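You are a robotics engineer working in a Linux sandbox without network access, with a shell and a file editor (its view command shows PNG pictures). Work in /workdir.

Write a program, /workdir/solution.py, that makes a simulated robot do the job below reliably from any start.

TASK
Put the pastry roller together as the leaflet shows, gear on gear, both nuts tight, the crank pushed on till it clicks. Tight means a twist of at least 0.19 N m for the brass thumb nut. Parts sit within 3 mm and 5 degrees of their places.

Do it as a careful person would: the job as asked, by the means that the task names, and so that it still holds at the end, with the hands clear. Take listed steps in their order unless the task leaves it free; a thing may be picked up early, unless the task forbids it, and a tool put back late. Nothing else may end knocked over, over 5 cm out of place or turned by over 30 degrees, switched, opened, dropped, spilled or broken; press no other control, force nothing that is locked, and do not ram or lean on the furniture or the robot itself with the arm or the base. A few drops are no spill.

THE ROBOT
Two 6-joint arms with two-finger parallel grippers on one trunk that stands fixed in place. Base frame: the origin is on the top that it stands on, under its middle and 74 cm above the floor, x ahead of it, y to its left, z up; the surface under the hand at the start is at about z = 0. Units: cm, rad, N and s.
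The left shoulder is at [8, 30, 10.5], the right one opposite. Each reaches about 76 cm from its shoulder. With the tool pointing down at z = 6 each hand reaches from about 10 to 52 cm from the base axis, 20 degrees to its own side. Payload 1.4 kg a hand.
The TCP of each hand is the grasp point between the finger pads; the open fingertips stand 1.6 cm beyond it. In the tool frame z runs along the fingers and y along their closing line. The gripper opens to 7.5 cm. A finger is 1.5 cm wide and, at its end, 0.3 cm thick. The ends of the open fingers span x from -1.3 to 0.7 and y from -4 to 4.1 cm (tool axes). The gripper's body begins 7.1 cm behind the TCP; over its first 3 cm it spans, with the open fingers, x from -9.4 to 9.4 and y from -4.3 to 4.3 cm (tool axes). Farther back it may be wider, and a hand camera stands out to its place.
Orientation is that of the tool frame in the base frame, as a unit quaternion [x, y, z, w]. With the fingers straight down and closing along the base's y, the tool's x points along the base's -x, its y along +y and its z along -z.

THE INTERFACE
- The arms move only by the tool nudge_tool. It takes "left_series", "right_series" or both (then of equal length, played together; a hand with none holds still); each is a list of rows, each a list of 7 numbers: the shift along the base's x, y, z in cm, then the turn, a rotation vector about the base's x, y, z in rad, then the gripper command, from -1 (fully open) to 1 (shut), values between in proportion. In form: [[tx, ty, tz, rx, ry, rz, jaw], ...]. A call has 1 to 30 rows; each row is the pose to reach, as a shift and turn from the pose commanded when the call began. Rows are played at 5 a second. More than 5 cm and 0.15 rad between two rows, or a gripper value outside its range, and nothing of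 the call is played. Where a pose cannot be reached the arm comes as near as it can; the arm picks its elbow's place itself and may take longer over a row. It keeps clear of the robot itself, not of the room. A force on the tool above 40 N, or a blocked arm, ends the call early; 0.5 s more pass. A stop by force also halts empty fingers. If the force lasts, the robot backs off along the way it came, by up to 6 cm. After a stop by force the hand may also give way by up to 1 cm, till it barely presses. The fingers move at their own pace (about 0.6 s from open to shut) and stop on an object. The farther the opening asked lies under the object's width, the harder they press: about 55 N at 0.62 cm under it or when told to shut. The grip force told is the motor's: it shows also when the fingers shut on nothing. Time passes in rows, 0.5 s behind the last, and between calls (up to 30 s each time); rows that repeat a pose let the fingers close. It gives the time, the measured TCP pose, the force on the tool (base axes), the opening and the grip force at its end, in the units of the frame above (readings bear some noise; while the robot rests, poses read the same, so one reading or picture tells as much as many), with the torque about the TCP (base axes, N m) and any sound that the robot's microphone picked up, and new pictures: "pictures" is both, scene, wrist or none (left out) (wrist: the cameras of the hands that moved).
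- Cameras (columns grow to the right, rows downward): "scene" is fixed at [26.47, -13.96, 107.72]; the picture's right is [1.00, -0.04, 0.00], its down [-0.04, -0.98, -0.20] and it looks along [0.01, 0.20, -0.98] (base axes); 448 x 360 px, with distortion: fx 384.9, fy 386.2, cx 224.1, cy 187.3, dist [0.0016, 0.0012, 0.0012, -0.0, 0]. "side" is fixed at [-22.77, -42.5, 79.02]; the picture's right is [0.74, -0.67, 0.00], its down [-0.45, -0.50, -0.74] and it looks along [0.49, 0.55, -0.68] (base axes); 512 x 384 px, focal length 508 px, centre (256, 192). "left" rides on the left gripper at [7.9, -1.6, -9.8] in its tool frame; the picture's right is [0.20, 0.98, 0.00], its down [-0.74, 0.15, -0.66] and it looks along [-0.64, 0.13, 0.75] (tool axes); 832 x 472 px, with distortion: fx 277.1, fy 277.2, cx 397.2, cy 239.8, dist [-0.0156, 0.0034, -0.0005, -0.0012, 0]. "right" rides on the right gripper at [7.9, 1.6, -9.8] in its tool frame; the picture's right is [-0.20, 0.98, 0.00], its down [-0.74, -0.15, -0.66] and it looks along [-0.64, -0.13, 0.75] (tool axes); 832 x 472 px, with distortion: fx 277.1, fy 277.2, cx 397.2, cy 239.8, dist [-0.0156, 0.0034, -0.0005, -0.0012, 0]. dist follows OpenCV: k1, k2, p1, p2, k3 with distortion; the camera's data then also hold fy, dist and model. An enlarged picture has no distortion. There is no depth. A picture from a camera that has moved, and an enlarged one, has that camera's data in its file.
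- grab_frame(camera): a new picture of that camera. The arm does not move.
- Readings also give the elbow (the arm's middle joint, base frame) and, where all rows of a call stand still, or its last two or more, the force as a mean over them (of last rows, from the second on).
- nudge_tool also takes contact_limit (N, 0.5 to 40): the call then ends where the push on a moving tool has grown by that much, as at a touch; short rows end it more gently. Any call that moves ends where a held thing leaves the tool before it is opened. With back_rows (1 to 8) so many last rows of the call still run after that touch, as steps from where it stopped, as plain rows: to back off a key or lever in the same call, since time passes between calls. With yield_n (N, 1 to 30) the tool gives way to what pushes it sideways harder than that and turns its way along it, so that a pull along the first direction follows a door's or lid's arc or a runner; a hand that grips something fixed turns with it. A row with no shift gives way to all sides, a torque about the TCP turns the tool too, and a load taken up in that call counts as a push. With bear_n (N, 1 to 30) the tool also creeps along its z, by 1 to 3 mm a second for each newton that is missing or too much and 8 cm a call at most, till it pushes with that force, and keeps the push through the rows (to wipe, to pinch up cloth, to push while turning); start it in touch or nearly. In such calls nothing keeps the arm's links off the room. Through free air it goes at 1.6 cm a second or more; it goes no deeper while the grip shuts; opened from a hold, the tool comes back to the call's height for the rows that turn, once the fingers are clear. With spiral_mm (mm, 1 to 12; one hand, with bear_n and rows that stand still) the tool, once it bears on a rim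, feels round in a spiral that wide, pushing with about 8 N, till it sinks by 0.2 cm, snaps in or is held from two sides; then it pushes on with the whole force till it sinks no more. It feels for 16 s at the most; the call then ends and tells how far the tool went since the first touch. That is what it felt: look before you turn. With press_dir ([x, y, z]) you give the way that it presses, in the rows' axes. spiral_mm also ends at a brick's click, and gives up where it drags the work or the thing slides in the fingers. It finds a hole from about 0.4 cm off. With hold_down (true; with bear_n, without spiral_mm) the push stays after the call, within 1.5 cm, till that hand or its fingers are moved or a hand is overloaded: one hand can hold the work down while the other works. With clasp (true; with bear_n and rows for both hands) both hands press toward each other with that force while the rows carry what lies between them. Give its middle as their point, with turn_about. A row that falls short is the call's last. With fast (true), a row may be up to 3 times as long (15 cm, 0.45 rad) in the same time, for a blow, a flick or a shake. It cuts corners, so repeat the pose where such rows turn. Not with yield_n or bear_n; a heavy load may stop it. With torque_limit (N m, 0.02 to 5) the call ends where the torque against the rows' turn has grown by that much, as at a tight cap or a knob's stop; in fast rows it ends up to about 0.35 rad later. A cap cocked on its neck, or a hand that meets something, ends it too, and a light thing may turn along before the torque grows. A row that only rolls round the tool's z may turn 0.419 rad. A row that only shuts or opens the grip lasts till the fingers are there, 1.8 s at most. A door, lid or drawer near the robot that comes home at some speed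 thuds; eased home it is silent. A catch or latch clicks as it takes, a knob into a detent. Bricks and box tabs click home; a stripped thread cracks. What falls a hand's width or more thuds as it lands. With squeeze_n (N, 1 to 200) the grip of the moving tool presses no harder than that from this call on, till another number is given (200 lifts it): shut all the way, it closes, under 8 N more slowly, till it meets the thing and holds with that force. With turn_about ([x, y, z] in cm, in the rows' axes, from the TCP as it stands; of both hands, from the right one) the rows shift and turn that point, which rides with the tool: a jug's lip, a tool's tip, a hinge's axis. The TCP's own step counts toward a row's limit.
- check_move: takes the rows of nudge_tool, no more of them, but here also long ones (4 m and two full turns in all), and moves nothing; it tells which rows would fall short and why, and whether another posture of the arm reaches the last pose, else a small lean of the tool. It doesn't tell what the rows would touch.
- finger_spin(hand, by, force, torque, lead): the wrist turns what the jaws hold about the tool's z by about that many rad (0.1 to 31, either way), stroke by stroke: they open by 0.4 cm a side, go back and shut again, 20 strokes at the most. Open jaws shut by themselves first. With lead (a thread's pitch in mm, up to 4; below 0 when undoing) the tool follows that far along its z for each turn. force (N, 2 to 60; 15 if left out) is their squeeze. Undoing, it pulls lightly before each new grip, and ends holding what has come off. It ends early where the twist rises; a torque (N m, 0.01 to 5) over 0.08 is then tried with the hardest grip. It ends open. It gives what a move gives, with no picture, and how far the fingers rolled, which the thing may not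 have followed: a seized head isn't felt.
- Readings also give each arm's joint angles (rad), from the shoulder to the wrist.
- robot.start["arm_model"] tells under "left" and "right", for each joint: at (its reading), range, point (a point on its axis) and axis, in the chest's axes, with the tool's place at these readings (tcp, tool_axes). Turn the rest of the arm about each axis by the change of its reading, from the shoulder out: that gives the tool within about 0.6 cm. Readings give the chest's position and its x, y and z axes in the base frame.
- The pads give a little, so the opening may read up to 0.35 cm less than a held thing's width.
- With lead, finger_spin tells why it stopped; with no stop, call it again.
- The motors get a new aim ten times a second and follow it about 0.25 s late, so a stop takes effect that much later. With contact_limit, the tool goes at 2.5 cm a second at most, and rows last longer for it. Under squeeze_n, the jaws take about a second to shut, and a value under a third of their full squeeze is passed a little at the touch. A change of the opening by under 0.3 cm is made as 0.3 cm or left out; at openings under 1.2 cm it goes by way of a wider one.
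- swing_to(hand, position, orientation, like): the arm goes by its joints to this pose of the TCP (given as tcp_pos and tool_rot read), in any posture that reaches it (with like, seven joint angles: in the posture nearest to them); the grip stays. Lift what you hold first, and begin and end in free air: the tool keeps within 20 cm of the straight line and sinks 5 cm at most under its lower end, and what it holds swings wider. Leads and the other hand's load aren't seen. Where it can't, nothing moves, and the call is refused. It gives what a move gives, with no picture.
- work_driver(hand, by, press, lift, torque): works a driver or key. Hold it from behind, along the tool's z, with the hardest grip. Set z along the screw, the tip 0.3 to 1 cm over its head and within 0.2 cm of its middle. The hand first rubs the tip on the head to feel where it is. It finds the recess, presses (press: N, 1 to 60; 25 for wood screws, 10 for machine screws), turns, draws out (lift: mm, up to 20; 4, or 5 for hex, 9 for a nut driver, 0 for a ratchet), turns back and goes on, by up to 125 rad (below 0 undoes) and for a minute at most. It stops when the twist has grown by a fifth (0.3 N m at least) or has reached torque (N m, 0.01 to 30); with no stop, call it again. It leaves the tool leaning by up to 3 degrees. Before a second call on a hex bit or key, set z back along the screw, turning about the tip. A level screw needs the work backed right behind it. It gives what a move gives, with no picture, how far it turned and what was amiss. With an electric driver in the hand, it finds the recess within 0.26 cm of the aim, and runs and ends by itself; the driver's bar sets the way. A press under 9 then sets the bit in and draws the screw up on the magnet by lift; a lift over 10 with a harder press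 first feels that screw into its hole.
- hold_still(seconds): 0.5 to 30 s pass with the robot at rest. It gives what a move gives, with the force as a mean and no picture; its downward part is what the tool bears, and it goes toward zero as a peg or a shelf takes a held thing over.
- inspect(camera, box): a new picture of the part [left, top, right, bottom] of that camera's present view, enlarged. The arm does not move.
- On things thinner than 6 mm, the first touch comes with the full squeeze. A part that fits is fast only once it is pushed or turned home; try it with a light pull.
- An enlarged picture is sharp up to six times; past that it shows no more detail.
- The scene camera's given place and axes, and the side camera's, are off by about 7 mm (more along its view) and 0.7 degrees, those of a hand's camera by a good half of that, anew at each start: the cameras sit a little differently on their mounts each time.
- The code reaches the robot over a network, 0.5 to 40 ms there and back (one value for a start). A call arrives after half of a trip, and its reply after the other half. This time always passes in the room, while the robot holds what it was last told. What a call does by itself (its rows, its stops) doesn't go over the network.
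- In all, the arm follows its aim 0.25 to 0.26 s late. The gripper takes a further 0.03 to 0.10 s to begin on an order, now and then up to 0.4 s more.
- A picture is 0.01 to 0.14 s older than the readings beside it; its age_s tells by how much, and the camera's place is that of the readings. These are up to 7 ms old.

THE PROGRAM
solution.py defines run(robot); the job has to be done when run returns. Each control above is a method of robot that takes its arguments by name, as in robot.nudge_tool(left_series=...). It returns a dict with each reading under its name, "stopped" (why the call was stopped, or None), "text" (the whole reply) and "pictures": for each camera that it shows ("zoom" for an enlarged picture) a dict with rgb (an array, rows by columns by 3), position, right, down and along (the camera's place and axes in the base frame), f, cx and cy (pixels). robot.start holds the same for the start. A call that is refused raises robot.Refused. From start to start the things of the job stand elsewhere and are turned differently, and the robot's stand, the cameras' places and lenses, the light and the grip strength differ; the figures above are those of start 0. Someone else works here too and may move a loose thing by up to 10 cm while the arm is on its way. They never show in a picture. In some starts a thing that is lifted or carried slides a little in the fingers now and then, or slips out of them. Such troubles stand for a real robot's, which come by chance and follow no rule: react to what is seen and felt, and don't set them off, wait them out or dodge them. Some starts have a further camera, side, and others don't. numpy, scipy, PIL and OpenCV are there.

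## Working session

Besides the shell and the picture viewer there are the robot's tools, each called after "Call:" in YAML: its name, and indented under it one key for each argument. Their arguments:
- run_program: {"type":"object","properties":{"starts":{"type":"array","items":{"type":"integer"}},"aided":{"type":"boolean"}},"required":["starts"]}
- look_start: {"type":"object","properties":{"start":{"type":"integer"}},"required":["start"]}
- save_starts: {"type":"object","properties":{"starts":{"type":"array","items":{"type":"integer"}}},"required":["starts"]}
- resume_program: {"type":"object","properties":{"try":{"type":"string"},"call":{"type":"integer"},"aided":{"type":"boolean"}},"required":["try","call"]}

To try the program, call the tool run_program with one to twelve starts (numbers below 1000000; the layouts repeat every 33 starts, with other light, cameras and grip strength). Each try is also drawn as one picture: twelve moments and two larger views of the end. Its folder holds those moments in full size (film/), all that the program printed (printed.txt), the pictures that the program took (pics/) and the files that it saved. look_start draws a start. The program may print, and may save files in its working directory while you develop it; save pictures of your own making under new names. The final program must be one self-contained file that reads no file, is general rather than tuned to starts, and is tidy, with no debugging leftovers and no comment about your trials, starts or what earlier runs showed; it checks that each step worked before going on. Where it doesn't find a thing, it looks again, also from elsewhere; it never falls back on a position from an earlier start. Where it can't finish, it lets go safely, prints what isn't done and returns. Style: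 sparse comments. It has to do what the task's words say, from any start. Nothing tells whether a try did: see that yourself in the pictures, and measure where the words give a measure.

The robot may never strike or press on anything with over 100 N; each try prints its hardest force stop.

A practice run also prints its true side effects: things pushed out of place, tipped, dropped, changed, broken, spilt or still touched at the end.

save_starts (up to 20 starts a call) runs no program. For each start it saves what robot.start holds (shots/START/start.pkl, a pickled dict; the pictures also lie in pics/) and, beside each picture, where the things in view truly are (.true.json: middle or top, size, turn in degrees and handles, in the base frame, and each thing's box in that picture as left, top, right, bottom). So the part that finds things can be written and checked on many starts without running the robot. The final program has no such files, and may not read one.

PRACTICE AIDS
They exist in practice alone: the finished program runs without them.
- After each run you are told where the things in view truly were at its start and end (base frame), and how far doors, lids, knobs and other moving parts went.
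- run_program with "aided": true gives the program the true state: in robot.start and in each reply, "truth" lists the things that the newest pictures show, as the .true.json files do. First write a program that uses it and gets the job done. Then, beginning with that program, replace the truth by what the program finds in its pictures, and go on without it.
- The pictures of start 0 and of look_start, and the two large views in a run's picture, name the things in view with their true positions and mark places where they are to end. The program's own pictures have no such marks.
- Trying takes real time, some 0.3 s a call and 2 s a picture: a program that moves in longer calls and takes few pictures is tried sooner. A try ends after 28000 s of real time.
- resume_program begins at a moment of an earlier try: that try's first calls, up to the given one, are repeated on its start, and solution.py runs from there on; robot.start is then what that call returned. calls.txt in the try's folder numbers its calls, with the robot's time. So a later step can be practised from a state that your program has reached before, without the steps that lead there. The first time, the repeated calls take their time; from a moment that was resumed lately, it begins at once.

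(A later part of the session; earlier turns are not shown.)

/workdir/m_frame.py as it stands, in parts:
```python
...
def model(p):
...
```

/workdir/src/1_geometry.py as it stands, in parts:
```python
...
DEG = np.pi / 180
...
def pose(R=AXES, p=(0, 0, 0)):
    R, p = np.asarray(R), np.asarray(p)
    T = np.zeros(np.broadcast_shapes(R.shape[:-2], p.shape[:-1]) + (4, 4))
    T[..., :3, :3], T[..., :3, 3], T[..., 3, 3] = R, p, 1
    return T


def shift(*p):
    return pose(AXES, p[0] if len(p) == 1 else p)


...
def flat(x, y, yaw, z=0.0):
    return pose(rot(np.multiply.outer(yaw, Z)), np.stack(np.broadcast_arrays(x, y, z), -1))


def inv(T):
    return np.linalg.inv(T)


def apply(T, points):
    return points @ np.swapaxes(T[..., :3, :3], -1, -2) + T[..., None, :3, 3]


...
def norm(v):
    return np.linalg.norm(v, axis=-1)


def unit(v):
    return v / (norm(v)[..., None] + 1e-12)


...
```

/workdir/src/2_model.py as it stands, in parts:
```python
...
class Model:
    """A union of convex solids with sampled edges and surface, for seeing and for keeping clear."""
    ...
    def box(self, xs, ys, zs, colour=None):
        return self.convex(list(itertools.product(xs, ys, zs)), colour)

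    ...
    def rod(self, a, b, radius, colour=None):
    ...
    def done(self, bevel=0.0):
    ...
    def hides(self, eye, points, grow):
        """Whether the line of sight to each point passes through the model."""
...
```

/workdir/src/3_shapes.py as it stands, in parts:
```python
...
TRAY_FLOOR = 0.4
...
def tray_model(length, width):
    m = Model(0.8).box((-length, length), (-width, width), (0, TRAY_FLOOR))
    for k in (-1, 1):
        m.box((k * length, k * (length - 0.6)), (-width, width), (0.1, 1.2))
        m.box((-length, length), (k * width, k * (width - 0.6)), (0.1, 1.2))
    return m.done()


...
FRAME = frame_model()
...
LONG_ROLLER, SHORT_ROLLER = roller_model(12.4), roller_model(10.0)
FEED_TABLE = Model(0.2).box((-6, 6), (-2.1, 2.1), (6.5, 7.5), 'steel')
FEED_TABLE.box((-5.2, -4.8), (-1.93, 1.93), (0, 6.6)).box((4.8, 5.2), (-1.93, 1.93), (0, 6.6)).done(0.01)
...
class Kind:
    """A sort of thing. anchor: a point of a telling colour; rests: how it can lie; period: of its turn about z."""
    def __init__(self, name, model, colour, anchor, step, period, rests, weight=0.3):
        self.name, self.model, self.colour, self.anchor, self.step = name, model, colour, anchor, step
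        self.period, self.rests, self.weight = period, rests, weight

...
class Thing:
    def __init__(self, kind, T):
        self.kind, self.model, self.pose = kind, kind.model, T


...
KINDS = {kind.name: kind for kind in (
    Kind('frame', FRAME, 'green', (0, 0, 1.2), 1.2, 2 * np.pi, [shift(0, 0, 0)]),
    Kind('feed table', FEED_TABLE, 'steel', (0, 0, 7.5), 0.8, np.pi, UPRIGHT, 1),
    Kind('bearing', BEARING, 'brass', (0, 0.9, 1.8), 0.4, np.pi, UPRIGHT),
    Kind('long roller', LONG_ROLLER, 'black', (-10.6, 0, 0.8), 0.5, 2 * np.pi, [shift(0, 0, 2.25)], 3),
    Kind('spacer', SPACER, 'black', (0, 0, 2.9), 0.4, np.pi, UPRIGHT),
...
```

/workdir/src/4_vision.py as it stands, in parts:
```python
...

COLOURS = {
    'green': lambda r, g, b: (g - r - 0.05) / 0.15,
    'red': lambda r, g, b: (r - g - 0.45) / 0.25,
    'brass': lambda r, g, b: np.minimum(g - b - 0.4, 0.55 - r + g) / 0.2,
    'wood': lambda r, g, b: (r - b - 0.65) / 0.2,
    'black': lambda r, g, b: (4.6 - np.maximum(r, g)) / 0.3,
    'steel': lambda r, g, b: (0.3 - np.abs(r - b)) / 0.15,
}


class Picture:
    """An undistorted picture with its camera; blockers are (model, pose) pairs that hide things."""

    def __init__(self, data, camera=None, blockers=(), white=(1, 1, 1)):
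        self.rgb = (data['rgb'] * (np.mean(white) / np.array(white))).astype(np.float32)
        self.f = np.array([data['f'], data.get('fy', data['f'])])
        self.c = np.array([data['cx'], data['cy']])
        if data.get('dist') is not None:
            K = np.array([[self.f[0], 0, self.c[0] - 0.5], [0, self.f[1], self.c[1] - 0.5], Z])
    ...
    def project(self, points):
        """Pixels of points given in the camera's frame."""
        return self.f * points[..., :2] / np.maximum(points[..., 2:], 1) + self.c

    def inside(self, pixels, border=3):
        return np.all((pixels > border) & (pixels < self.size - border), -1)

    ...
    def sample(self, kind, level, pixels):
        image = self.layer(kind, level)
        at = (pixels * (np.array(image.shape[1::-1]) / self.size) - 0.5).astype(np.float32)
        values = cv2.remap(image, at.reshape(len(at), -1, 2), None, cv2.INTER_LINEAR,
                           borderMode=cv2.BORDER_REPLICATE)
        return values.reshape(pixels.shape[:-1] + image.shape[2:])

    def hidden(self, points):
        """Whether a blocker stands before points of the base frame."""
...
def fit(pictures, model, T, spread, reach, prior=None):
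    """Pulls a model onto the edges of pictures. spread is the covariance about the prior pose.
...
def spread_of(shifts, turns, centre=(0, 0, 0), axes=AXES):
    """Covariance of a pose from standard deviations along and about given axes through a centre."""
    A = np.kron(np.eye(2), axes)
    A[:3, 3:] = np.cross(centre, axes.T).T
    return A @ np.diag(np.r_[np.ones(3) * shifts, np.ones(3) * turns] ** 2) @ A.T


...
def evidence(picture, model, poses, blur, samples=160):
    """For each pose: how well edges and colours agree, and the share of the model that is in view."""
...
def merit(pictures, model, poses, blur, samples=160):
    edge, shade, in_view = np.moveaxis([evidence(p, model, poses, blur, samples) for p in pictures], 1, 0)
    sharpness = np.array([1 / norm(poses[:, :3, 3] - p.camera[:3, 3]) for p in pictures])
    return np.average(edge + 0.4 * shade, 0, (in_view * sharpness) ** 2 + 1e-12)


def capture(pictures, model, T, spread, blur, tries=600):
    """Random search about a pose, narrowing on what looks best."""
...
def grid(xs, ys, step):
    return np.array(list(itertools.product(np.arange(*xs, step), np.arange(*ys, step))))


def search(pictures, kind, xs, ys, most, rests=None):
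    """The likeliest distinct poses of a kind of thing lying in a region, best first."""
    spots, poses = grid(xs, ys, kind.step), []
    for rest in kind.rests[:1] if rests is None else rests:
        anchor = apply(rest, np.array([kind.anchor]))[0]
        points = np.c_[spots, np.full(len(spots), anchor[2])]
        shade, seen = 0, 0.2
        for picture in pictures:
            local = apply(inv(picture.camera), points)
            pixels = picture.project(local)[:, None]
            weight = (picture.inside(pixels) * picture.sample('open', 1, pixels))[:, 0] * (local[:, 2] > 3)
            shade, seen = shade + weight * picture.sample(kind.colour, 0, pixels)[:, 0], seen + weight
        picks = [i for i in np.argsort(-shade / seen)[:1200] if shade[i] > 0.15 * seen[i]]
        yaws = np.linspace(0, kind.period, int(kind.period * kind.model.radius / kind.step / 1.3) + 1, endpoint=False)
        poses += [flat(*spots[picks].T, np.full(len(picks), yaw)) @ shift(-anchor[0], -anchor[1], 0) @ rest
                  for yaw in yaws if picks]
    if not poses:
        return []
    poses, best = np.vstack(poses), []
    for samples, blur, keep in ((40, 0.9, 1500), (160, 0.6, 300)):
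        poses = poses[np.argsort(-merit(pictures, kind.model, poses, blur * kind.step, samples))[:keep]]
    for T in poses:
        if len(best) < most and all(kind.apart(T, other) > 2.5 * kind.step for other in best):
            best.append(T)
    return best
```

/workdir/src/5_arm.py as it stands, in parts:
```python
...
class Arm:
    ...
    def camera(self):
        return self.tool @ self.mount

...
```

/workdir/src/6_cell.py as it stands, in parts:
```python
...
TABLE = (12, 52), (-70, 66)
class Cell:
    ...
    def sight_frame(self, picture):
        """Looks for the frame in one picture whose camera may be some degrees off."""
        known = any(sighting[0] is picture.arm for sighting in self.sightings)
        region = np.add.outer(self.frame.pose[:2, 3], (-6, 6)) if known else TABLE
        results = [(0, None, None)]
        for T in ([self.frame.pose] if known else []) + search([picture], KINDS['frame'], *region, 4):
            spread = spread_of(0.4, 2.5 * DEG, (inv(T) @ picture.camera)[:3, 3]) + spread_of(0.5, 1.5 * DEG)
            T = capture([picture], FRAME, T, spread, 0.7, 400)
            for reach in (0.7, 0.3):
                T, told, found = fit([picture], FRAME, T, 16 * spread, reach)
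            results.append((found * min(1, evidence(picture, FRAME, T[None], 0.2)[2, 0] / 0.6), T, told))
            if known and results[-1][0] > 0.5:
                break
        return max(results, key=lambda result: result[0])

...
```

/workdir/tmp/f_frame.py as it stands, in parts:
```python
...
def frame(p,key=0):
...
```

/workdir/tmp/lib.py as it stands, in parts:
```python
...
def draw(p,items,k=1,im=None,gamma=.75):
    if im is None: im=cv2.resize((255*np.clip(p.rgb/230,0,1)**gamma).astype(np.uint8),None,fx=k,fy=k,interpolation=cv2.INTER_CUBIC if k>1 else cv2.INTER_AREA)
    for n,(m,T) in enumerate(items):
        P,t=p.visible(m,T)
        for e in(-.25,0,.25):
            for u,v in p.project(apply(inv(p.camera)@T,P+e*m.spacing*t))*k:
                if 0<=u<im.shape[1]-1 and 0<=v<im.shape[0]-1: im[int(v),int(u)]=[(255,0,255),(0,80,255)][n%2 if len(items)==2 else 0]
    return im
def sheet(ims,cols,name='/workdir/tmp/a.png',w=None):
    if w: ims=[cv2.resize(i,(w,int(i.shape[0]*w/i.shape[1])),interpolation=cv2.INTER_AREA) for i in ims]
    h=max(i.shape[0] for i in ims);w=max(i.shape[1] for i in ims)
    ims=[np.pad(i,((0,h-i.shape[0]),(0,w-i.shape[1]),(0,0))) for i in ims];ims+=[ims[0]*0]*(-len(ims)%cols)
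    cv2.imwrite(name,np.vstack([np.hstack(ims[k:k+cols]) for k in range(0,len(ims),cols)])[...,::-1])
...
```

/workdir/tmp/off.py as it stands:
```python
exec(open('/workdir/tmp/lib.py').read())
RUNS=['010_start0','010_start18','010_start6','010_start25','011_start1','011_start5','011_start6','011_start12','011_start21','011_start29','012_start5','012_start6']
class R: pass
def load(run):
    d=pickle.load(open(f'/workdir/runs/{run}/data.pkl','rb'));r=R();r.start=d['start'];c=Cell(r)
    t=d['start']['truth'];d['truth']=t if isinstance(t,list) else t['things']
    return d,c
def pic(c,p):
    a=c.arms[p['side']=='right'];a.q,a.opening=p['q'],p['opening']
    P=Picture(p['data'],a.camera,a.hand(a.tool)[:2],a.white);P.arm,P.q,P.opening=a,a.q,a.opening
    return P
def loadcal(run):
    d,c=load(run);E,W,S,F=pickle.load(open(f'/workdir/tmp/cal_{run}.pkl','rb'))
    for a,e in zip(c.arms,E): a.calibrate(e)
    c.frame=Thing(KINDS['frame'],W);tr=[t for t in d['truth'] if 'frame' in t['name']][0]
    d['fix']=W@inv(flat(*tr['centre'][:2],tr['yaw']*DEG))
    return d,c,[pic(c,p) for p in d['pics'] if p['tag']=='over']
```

View /workdir/tmp/a.png

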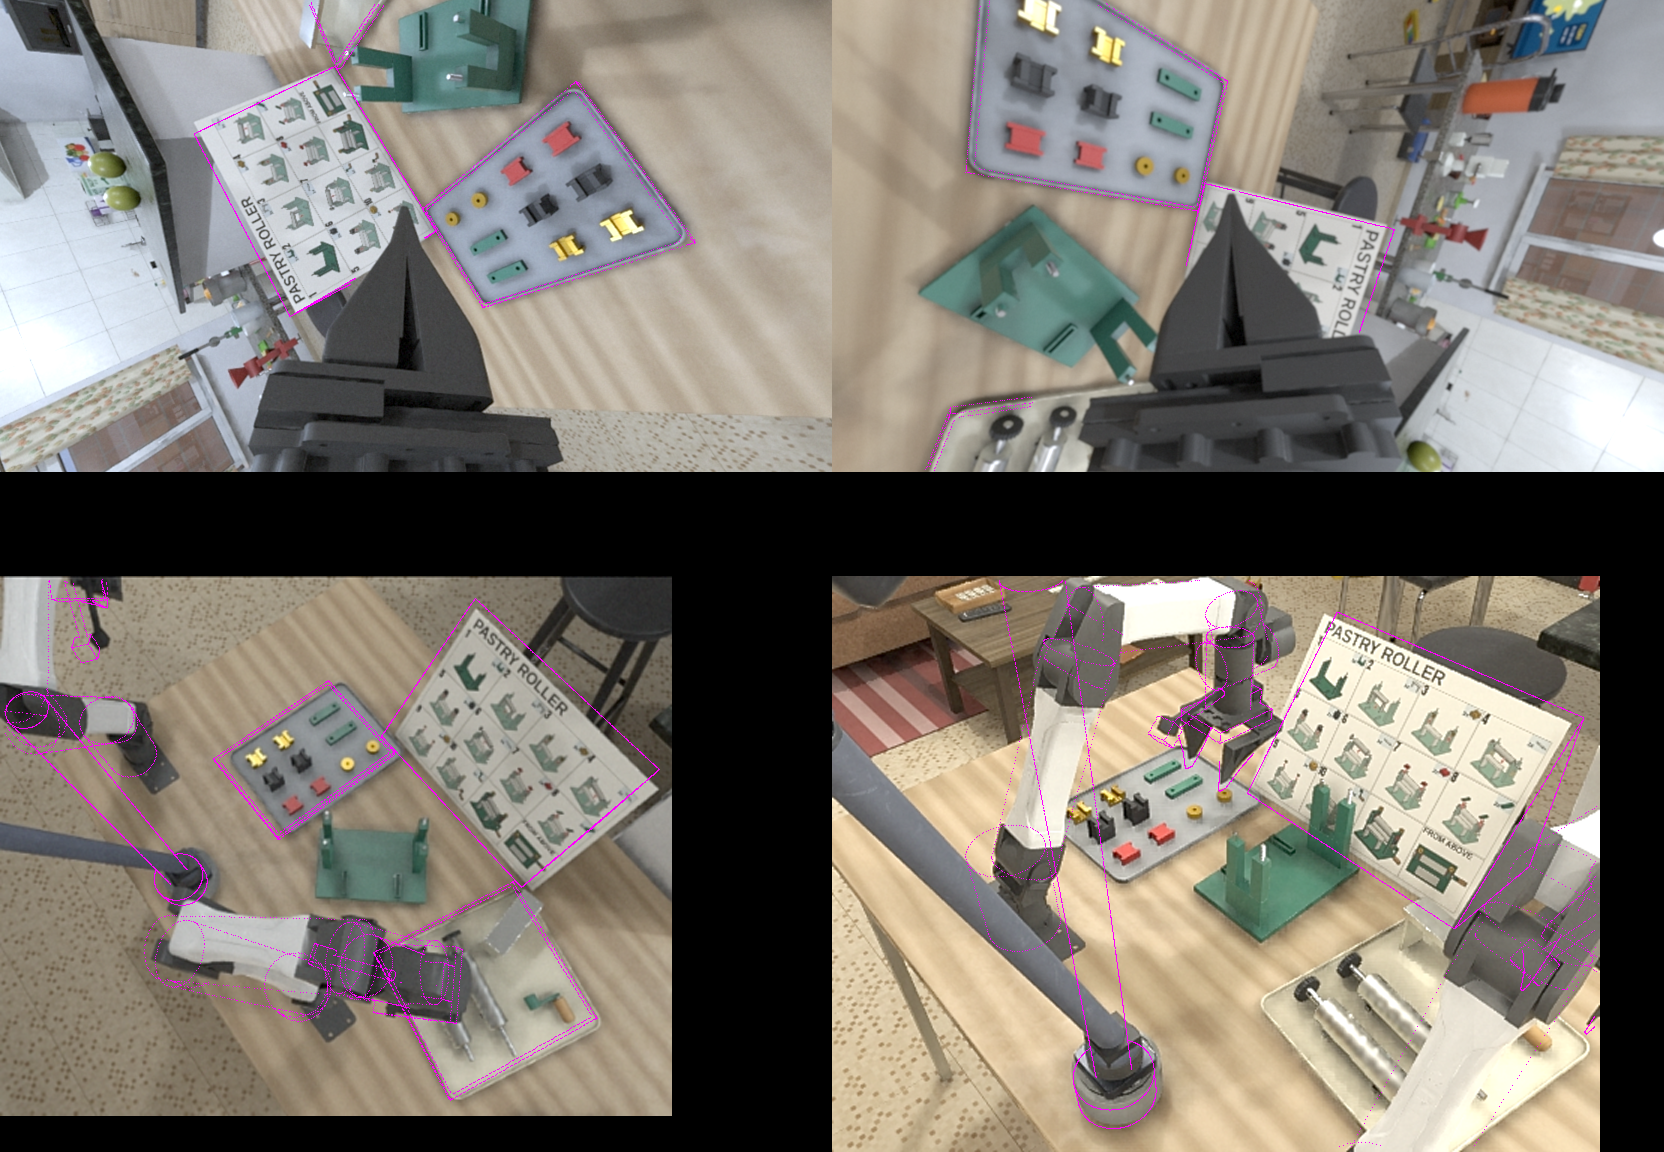

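```bash
cd /workdir && cat >> tmp/off.py <<'E'
NAMES={'brass bearing':'bearing','spacer block':'spacer','pressure block':'pressure block','long-axle roller':'long roller','short-axle roller':'short roller','feed table':'feed table','cheek cap':'cap','crank':'crank','brass thumb nut':'nut','dough roller frame':'frame'}
def true_things(truth,fix=np.eye(4)):
    out=[]
    for t in truth:
        if t['name'] not in NAMES: continue
        k=KINDS[NAMES[t['name']]];yaw=t['yaw']*DEG
        if 'roller' in k.name: yaw=(yaw+np.pi/2) if np.sin(yaw+np.pi/2)<0 else yaw-np.pi/2
        if k.name=='crank': yaw=yaw+np.pi/2*0
        T=flat(*t['centre'][:2],yaw)@k.rests[0];c=k.model.centre*[1,1,0]
        out.append(Thing(k,fix@T@shift(-c)))
    return out
E
cat > tmp/o6.py <<'E'
exec(open('/workdir/tmp/off.py').read())
S={}
for run in RUNS[:10]:
    d,c,ov=loadcal(run);th=true_things(d['truth'],d['fix'])
    for t in th:
        if t.kind.name=='crank':
            B=search(ov,t.kind,t.pose[0,3]+np.array([-7,7]),t.pose[1,3]+np.array([-7,7]),1,t.kind.rests);t.pose=B[0]
        t.pose=capture(ov,t.model,t.pose,spread_of([.6,.6,.05],[.002,.002,.03]),.4,300)
        for P in ov:
            sk=t.model.skin;eye=(inv(t.pose)@P.camera)[:3,3];ok=np.sum(unit(eye-sk[:,:3])*sk[:,3:],1)>.3
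            ok&=~t.model.hides(eye,sk[:,:3],-.02)&~P.hidden(apply(t.pose,sk[:,:3]));L=apply(inv(P.camera)@t.pose,sk[:,:3]);px=P.project(L);ok&=P.inside(px)&(L[:,2]>3)
            v=np.log(P.sample('rgb',0,px[:,None])[:,0]+10)
            for col in set(t.model.colours)-{''}:
                m=ok&(t.model.colours==col)
                if m.sum()>8: S.setdefault((col,t.kind.name[-6:]),[]).append(np.median(v[m],0))
    for name,xy in(('table',c.frame.pose[:2,3]*[0,1]+[14,0]),('grey',th[1].pose[:2,3]+[3.4,-3.2]),('cream',th[7].pose[:2,3]+[4,0])):
        for P in ov:
            L=apply(inv(P.camera),np.array([[*xy,.3]]));px=P.project(L)
            if P.inside(px)[0] and L[0,2]>3 and not P.hidden(np.array([[*xy,.3]]))[0]: S.setdefault((name,''),[]).append(np.log(P.sample('rgb',1,px[:,None])[0,0]+10))
    print(run,[a.white.round(0) for a in c.arms])
for k,v in sorted(S.items()):
    r,g,b=np.array(v).T;print(k,len(r),*[n+str(np.percentile(x,[3,20,50,80,97]).round(2)) for n,x in(('r-g',r-g),('g-b',g-b),('max',np.maximum(r,g)))])
E
python tmp/o6.py
```

```text
010_start0 [array([42., 38., 34.], dtype=float32), array([60., 56., 49.], dtype=float32)]
010_start18 [array([33., 30., 26.], dtype=float32), array([46., 38., 32.], dtype=float32)]
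010_start6 [array([38., 33., 28.], dtype=float32), array([45., 44., 39.], dtype=float32)]
010_start25 [array([40., 34., 29.], dtype=float32), array([50., 49., 44.], dtype=float32)]
011_start1 [array([31., 30., 28.], dtype=float32), array([44., 44., 42.], dtype=float32)]
011_start5 [array([35., 32., 27.], dtype=float32), array([41., 40., 37.], dtype=float32)]
011_start6 [array([38., 33., 28.], dtype=float32), array([45., 44., 39.], dtype=float32)]
011_start12 [array([38., 34., 28.], dtype=float32), array([41., 38., 30.], dtype=float32)]
011_start21 [array([30., 28., 26.], dtype=float32), array([39., 38., 35.], dtype=float32)]
011_start29 [array([33., 31., 27.], dtype=float32), array([46., 45., 42.], dtype=float32)]
(np.str_('black'), 'roller') 31 r-g[-0.04 -0.02 -0.01 -0.    0.02] g-b[-0.03 -0.01  0.01  0.04  0.07] max[3.57 3.71 3.82 4.07 4.32]
(np.str_('black'), 'spacer') 50 r-g[-0.09 -0.07 -0.05 -0.03  0.07] g-b[-0.12 -0.1  -0.07 -0.05 -0.02] max[3.7  3.79 4.09 4.24 4.41]
(np.str_('brass'), 'earing') 54 r-g[-0.08 -0.    0.07  0.14  0.2 ] g-b[0.05 0.34 0.62 0.75 0.82] max[4.58 4.79 5.08 5.31 5.5 ]
(np.str_('brass'), 'nut') 55 r-g[-0.05  0.05  0.11  0.16  0.18] g-b[0.07 0.46 0.66 0.8  0.87] max[4.51 4.82 5.01 5.27 5.4 ]
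('cream', '') 27 r-g[-0.06 -0.02 -0.01  0.    0.02] g-b[-0.02  0.04  0.05  0.06  0.09] max[4.83 5.13 5.18 5.23 5.32]
(np.str_('green'), 'cap') 58 r-g[-0.48 -0.46 -0.41 -0.35 -0.24] g-b[-0.04  0.    0.04  0.06  0.08] max[4.63 4.76 4.86 4.98 5.09]
(np.str_('green'), 'crank') 31 r-g[-0.44 -0.41 -0.35 -0.23 -0.02] g-b[0.02 0.05 0.07 0.09 0.12] max[4.51 4.61 4.67 4.81 4.99]
(np.str_('green'), 'frame') 41 r-g[-0.46 -0.43 -0.41 -0.32 -0.27] g-b[-0.01  0.05  0.07  0.09  0.11] max[4.32 4.52 4.66 4.72 4.89]
('grey', '') 28 r-g[-0.1  -0.08 -0.06 -0.05 -0.04] g-b[-0.13 -0.11 -0.08 -0.06 -0.06] max[4.35 4.79 4.9  5.01 5.07]
(np.str_('red'), ' block') 58 r-g[0.5  0.61 0.74 0.84 0.93] g-b[-0.09 -0.05 -0.02 -0.01  0.01] max[4.59 4.96 5.1  5.2  5.29]
(np.str_('steel'), ' table') 29 r-g[-0.08 -0.06 -0.03 -0.01  0.02] g-b[-0.11 -0.08 -0.03  0.    0.02] max[4.62 4.95 5.16 5.32 5.56]
(np.str_('steel'), 'frame') 13 r-g[-0.15 -0.12 -0.08 -0.06  0.02] g-b[-0.07 -0.06 -0.05 -0.01  0.06] max[4.62 4.73 4.94 5.01 5.08]
(np.str_('steel'), 'roller') 65 r-g[-0.07 -0.03 -0.02  0.    0.03] g-b[-0.05 -0.02  0.03  0.04  0.09] max[4.7  4.79 4.9  5.05 5.15]
('table', '') 27 r-g[0.06 0.09 0.11 0.12 0.13] g-b[0.11 0.15 0.17 0.18 0.19] max[4.83 4.9  4.99 5.08 5.19]
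(np.str_('wood'), 'crank') 28 r-g[-0.    0.11  0.16  0.18  0.21] g-b[0.04 0.17 0.27 0.3  0.33] max[4.83 4.9  5.05 5.1  5.15]
```

```bash
cd /workdir && python - <<'E'
s=open('src/4_vision.py').read()
a=s.index("COLOURS = {");b=s.index("class Picture")
s=s[:a]+'''COLOURS = {
    'green': lambda r, g, b: (g - r - 0.12) / 0.12,
    'red': lambda r, g, b: (r - g - 0.3) / 0.15,
    'brass': lambda r, g, b: np.maximum((g - b - 0.26) / 0.15, np.minimum((g - 5.3) / 0.15, 0.7)),
    'wood': lambda r, g, b: (r - b - 0.22) / 0.12,
    'black': lambda r, g, b: (4.65 - np.maximum(r, g)) / 0.25,
    'steel': lambda r, g, b: np.minimum((0.24 - np.abs(r - b)) / 0.1, (0.22 - np.abs(r - g)) / 0.1),
}


'''+s[b:]+'''

def lying(T, shifts, yaw, height=0.25, tilt=0.7 * DEG):
    """The covariance of a thing that lies on a level top."""
    return spread_of((shifts, shifts, height), (tilt, tilt, yaw), axes=T[:3, :3].T)


def locate(pictures, kind, xs, ys, most, rests=None, blur=0.3):
    """Things of a kind in a region, each with a score, best first."""
    found = []
    for T in search(pictures, kind, xs, ys, most, rests):
        spread = lying(T, kind.step, 1.5 * kind.step / kind.model.radius, 0.15, 0.3 * DEG)
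        T = fit(pictures, kind.model, capture(pictures, kind.model, T, spread, 2 * blur, 200), spread, blur)[0]
        found.append(Thing(kind, T, merit(pictures, kind.model, T[None], blur, 300)[0]))
    return sorted(found, key=lambda thing: -thing.score)
'''
open('src/4_vision.py','w').write(s)
s=open('src/3_shapes.py').read()
s=s.replace('''    def __init__(self, kind, T):
        self.kind, self.model, self.pose = kind, kind.model, T
''','''    def __init__(self, kind, T, score=0.0):
        self.kind, self.model, self.pose, self.score = kind, kind.model, T, score

    @property
    def centre(self):
        return apply(self.pose, self.model.centre[None])[0]

    @property
    def points(self):
        return apply(self.pose, self.model.points)
''')
s=s.replace("m = Model(0.8).box((-length, length), (-width, width), (0, TRAY_FLOOR))","m = Model(0.8, 'steel').box((-length, length), (-width, width), (0, TRAY_FLOOR))")
s=s.replace('''    Kind('feed table\'''','''    Kind('narrow tray', tray_model(15, 11), 'steel', (0, 0, 0.4), 1.5, np.pi, [shift(0, 0, 0)]),
    Kind('wide tray', tray_model(15, 14), 'steel', (0, 0, 0.4), 1.5, np.pi, [shift(0, 0, 0)]),
    Kind('feed table\'''')
open('src/3_shapes.py','w').write(s)
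E
cat > tmp/o7.py <<'E'
exec(open('/workdir/tmp/off.py').read())
for run in RUNS[int(sys.argv[1]):10:2]:
    d,c,ov=loadcal(run);th=true_things(d['truth'],d['fix']);out=[run];t0=time.time()
    for P in ov: P.blockers+=[(FRAME,c.frame.pose)]
    trays=[]
    for n in('narrow tray','wide tray'):
        L=locate(ov,KINDS[n],(22,44),TABLE[1],4,blur=.5);trays.append(L[0]);out.append(n[:4]+str(L[0].centre[:2].round(0))+' '.join('%.2f'%t.score for t in L if t is L[0] or norm(t.centre-L[0].centre)>3))
    print(*out,'%.0fs'%(time.time()-t0));out=[]
    for n,k in list(KINDS.items())[3:]:
        p=trays[n in('feed table','long roller','short roller','crank')].points
        L=locate(ov,k,(p[:,0].min(),p[:,0].max()),(p[:,1].min(),p[:,1].max()),5,k.rests)
        good=lambda t:min(norm(t.centre-o.centre) for o in th if o.kind is k)<(3 if n=='crank' else 1.5)
        L=[t for i,t in enumerate(L) if all(norm(t.centre-o.centre)>1.5 for o in L[:i])]
        out.append(n[:5]+' '+' '.join('%.2f'%t.score+'!'*(not good(t)) for t in L[:3]))
    print('   ',' | '.join(out),'%.0fs'%(time.time()-t0),flush=True)
E
export OMP_NUM_THREADS=1; python tmp/o7.py 0 > tmp/p0 & python tmp/o7.py 1 > tmp/p1; wait; cat tmp/p0 tmp/p1
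```

```text
010_start0 narr[34. 37.]0.97 0.83 0.77 wide[ 33. -18.]0.94 0.78 6s
    feed  0.77! 0.75! 0.69! | beari 0.39 0.38 0.29! | long  0.83 0.80! | space 0.64 0.61 | short 0.84! 0.82 | press 0.76 0.75 | cap 0.92 0.90 | nut 0.98 0.92 0.51! | crank 0.70 25s
010_start6 narr[ 30. -11.]0.59 0.37 wide[ 32. -11.]0.73 6s
    feed  0.78! 0.71! 0.70! | beari 0.26! 0.24! | long  0.70 0.67! | space 0.39! 0.36! | short 0.71 0.69 0.68! | press  | cap 0.41! | nut 0.25! 0.21! 0.19! | crank 0.57 0.31! 21s
011_start1 narr[33. 38.]1.06 wide[ 33. -22.]0.91 0.77 5s
    feed  0.73 0.73! 0.64! | beari 0.57 0.53 | long  0.84 0.78! | space 0.81 0.78 | short 0.84! 0.81 | press 0.82 0.82 | cap 1.01 0.95 | nut 0.99 0.85 0.56! | crank 0.72 27s
011_start6 narr[ 31. -11.]0.79 0.75 0.70 0.68 wide[ 35. -11.]0.91 6s
    feed  0.77! 0.74! 0.70! | beari 0.31! 0.28! 0.27! | long  0.79 0.75! | space 0.51! 0.37! | short 0.79! 0.77 0.77! | press  | cap 0.35! | nut 0.37! 0.25! 0.24! | crank 0.59 27s
011_start21 narr[32. 36.]1.09 wide[ 30. -18.]0.90 0.83 5s
    feed  0.83 0.77! 0.72! | beari 0.57 0.54 0.38! | long  0.86 0.85! | space 0.85 0.82 | short 0.86 0.86! | press 0.83 0.81 | cap 1.01 1.00 | nut 0.95 0.94 0.53! | crank 0.67 32s
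010_start18 narr[33.  6.]0.88 0.70 0.70 0.65 wide[ 32. -49.]0.89 0.64 6s
    feed  0.74! 0.71! 0.69! | beari 0.58 0.58 0.44! | long  0.83 0.79! 0.77! | space 0.82 0.81 | short 0.83! 0.80 0.74! | press 0.82 0.74 | cap 0.87 0.77 | nut 0.94 0.90 0.62! | crank 0.61 31s
010_start25 narr[32. 38.]0.91 0.68 0.67 0.67 wide[ 35. -20.]0.91 0.68 6s
    feed  0.90 0.72! 0.70! | beari 0.57 0.56 | long  0.84! 0.83 | space 0.74 | short 0.85 0.82! | press 0.82 0.73 | cap 0.94 0.91 | nut 1.02 1.02 0.74! | crank 0.73 30s
011_start5 narr[35.  8.]0.93 0.64 wide[ 35. -51.]0.85 0.66 5s
    feed  0.90! | beari 0.61 0.50 | long  0.87 0.80! | space 0.60 0.58 | short 0.87! 0.82 | press 0.64 0.62 | cap 0.84 0.81 | nut 0.75 0.73 0.56! | crank 0.69 29s
011_start12 narr[33.  7.]0.90 0.73 0.66 wide[ 33. -48.]0.91 0.64 0.63 6s
    feed  0.74! 0.68! 0.67! | beari 0.67 0.55 | long  0.82 0.79! | space 0.64 0.63 | short 0.82! 0.78 | press 0.72 0.68 | cap 0.90 0.90 | nut 0.94 0.94 0.60! | crank 0.60 33s
011_start29 narr[34.  8.]0.94 0.62 wide[ 33. -49.]0.82 0.65 0.65 0.61 5s
    feed  0.75! 0.72! 0.67! | beari 0.60 0.55 | long  0.78 0.73! 0.68! | space 0.72 0.71 | short 0.78! 0.73 | press 0.72 0.70 | cap 0.93 0.90 | nut 0.94 0.93 0.65! | crank 0.69 31s
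```

```bash
cd /workdir && python - <<'E'
s=open('src/4_vision.py').read()
s=s.replace('''def search(pictures, kind, xs, ys, most, rests=None):
    """The likeliest distinct poses of a kind of thing lying in a region, best first."""
    spots, poses = grid(xs, ys, kind.step), []
    for rest in kind.rests[:1] if rests is None else rests:
''','''def search(pictures, kind, region, most, taken=(), rests=None):
    """The likeliest distinct poses of a kind of thing lying in a region, beside the things taken; best first."""
    spots, poses = grid(*region, kind.step), []
    for thing in taken:
        spots = spots[~thing.covers(spots)]
    for rest in rests or kind.rests:
''')
s=s.replace("np.argsort(-shade / seen)[:1200]","np.argsort(-shade / seen)[:2000]")
s=s.replace('''def locate(pictures, kind, xs, ys, most, rests=None, blur=0.3):''','''def locate(pictures, kind, region, most, taken=(), rests=None, blur=0.3):''').replace("search(pictures, kind, xs, ys, most, rests)","search(pictures, kind, region, most, taken, rests)")
s+='''

def around(points, margin):
    return np.c_[points.min(0) - margin, points.max(0) + margin][:2]
'''
open('src/4_vision.py','w').write(s)
s=open('src/3_shapes.py').read()
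s=s.replace('''        return apply(self.pose, self.model.points)
''','''        return apply(self.pose, self.model.points)

    def covers(self, spots, margin=0.3):
        """Whether spots lie within its footprint."""
        sides = ConvexHull(self.points[:, :2]).equations
        return (spots[..., :2] @ sides[:, :2].T + sides[:, 2]).max(-1) < margin
''')
s=s.replace("FEED_TABLE = Model","AXLE_END = Model(0.1).rod((10.4, 0, 0), (12.4, 0, 0), 0.49).done()\nFEED_TABLE = Model")
open('src/3_shapes.py','w').write(s)
s=open('src/6_cell.py').read()
s=s.replace("KINDS['frame'], *region, 4)","KINDS['frame'], region, 4)")
open('src/6_cell.py','w').write(s)
E
cat > tmp/o7.py <<'E'
exec(open('/workdir/tmp/off.py').read())
ims=[]
for run in RUNS[int(sys.argv[1]):10:2]:
    d,c,ov=loadcal(run);th=true_things(d['truth'],d['fix']);out=[run];t0=time.time()
    for P in ov: P.blockers+=[(FRAME,c.frame.pose)]
    trays=[]
    for n in('wide tray','narrow tray'):
        L=locate(ov,KINDS[n],((22,44),TABLE[1]),4,trays+[c.frame],blur=.5);trays.append(L[0]);out.append(n[:4]+str(L[0].centre[:2].round(0))+' '.join('%.2f'%t.score for t in L if t is L[0] or norm(t.centre-L[0].centre)>3))
    print(*out,'%.0fs'%(time.time()-t0));out=[];taken=[]
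    for n,cnt in(('short roller',2),('feed table',1)):
        k=KINDS[n];L=locate(ov,k,around(trays[0].points,0),5,taken)
        good=lambda t:min(norm(t.centre-o.centre) for o in th if o.kind is k)<(3 if n=='crank' else 1.5)
        L=[t for i,t in enumerate(L) if all(norm(t.centre-o.centre)>2.5 for o in L[:i])];taken+=L[:cnt]
        out.append(n[:5]+' '+' '.join('%.2f'%t.score+'!'*(not good(t))+('(%.2f)'%merit(ov,AXLE_END,t.pose[None],.3)[0] if cnt==2 else '(%.2f)'%fit(ov,k.model,t.pose,lying(t.pose,.3,.03),.3)[2]) for t in L[:3]))
    print('   ',' | '.join(out),'true %.2f'%merit(ov,FEED_TABLE,capture(ov,FEED_TABLE,[o for o in th if o.kind is k][0].pose,lying(np.eye(4),.7,.03),.6)[None],.3)[0],'%.0fs'%(time.time()-t0),flush=True)
E
export OMP_NUM_THREADS=1; python tmp/o7.py 0 > tmp/p0 & python tmp/o7.py 1 > tmp/p1; wait; cat tmp/p0 tmp/p1
```

```text
010_start0 wide[ 33. -18.]0.94 0.78 narr[34. 37.]0.97 0.62 5s
    short 0.84!(0.11) 0.82(-0.02) | feed  0.77!(0.11) 0.69!(0.13) true 0.51 12s
010_start6 wide[ 32. -11.]0.73 narr[35. 47.]0.75 0.57 0.46 0.37 5s
    short 0.71(-0.04) 0.68!(0.04) | feed  0.71!(0.24) 0.70!(0.16) 0.67!(0.18) true 0.53 10s
011_start1 wide[ 33. -22.]0.91 0.77 narr[33. 38.]1.06 4s
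    short 0.84!(0.10) 0.81(-0.07) | feed  0.73(0.29) 0.70!(0.17) 0.64!(0.12) true 0.72 12s
011_start6 wide[ 35. -11.]0.91 narr[34. 47.]0.81 0.70 0.52 5s
    short 0.79!(0.13) 0.77(0.05) 0.77!(0.07) | feed  0.74!(0.19) 0.70!(0.19) 0.66!(0.12) true 0.77 11s
011_start21 wide[ 30. -18.]0.90 0.83 narr[32. 36.]1.09 4s
    short 0.86(-0.03) 0.86!(0.08) | feed  0.83(0.35) 0.77!(0.18) 0.72!(0.13) true 0.85 14s
010_start18 wide[ 32. -49.]0.89 0.64 narr[33.  6.]0.88 0.70 0.65 0.63 6s
    short 0.83!(0.05) 0.80(-0.01) 0.74!(0.13) | feed  0.71!(0.27) 0.69!(0.30) true 0.66 13s
010_start25 wide[ 35. -20.]0.91 0.68 narr[32. 38.]0.91 0.67 0.67 0.67 5s
    short 0.85(-0.03) 0.82!(0.07) | feed  0.90(0.44) 0.71!(0.19) 0.68!(0.16) true 0.90 12s
011_start5 wide[ 35. -51.]0.85 0.66 narr[35.  8.]0.93 0.64 5s
    short 0.87!(0.10) 0.82(-0.06) | feed  0.90!(0.67) true 0.70 13s
011_start12 wide[ 33. -48.]0.91 0.64 0.63 narr[33.  7.]0.90 0.73 0.66 5s
    short 0.82!(0.03) 0.78(-0.02) | feed  0.69!(0.15) 0.68!(0.14) 0.67!(0.16) true 0.70 14s
011_start29 wide[ 33. -49.]0.82 0.65 0.65 0.61 narr[34.  8.]0.94 0.62 5s
    short 0.78!(-0.00) 0.73(-0.07) | feed  0.74!(0.14) 0.68!(0.12) true 0.76 14s
```

```bash
cd /workdir && cat > tmp/o8.py <<'E'
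exec(open('/workdir/tmp/off.py').read())
ims=[]
for run in('010_start0','011_start6','011_start12','011_start29'):
    d,c,ov=loadcal(run);th=true_things(d['truth'],d['fix']);k=KINDS['feed table'];o=[o for o in th if o.kind is k][0]
    L=locate(ov,k,around(o.centre[None],14),3,[t for t in th if 'roller' in t.kind.name]);T=capture(ov,k.model,o.pose,lying(np.eye(4),.7,.03),.6)
    e=np.array([evidence(P,k.model,np.array([T,L[0].pose]),.3) for P in ov]);print(run,e[:,0,0],e[:,0,1],e[:,2,0])
    for i in np.argsort(-e[:,2,0]/[norm(P.camera[:3,3]-o.centre) for P in ov])[:3]:
        P=ov[i];im=draw(P,[(k.model,T),(k.model,L[0].pose)],k=2,gamma=1.2);u,v=(P.project(apply(inv(P.camera),o.centre[None]))[0]*2).astype(int)
        im=np.pad(im,((200,200),(200,200),(0,0)));ims.append(im[max(0,v+60):max(0,v+60)+280,max(0,u):max(0,u)+400])
sheet(ims,3)
E
python tmp/o8.py
```

```text
010_start0 [0.    0.    0.414 0.    0.    0.142] [0.    0.    0.    0.    0.    0.419] [0.    0.    0.565 0.    0.    0.38 ]
011_start6 [0.    0.    0.462 0.    0.    0.477] [0.    0.    0.478 0.    0.    0.465] [0. 0. 1. 0. 0. 1.]
011_start12 [0.    0.    0.156 0.446 0.238 0.03 ] [0.    0.    0.    0.526 0.054 0.032] [0.    0.    0.465 1.    0.744 0.576]
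011_start29 [0.    0.    0.269 0.465 0.364 0.163] [0.    0.    0.    0.226 0.044 0.041] [0.    0.    0.5   1.    0.813 0.631]
```

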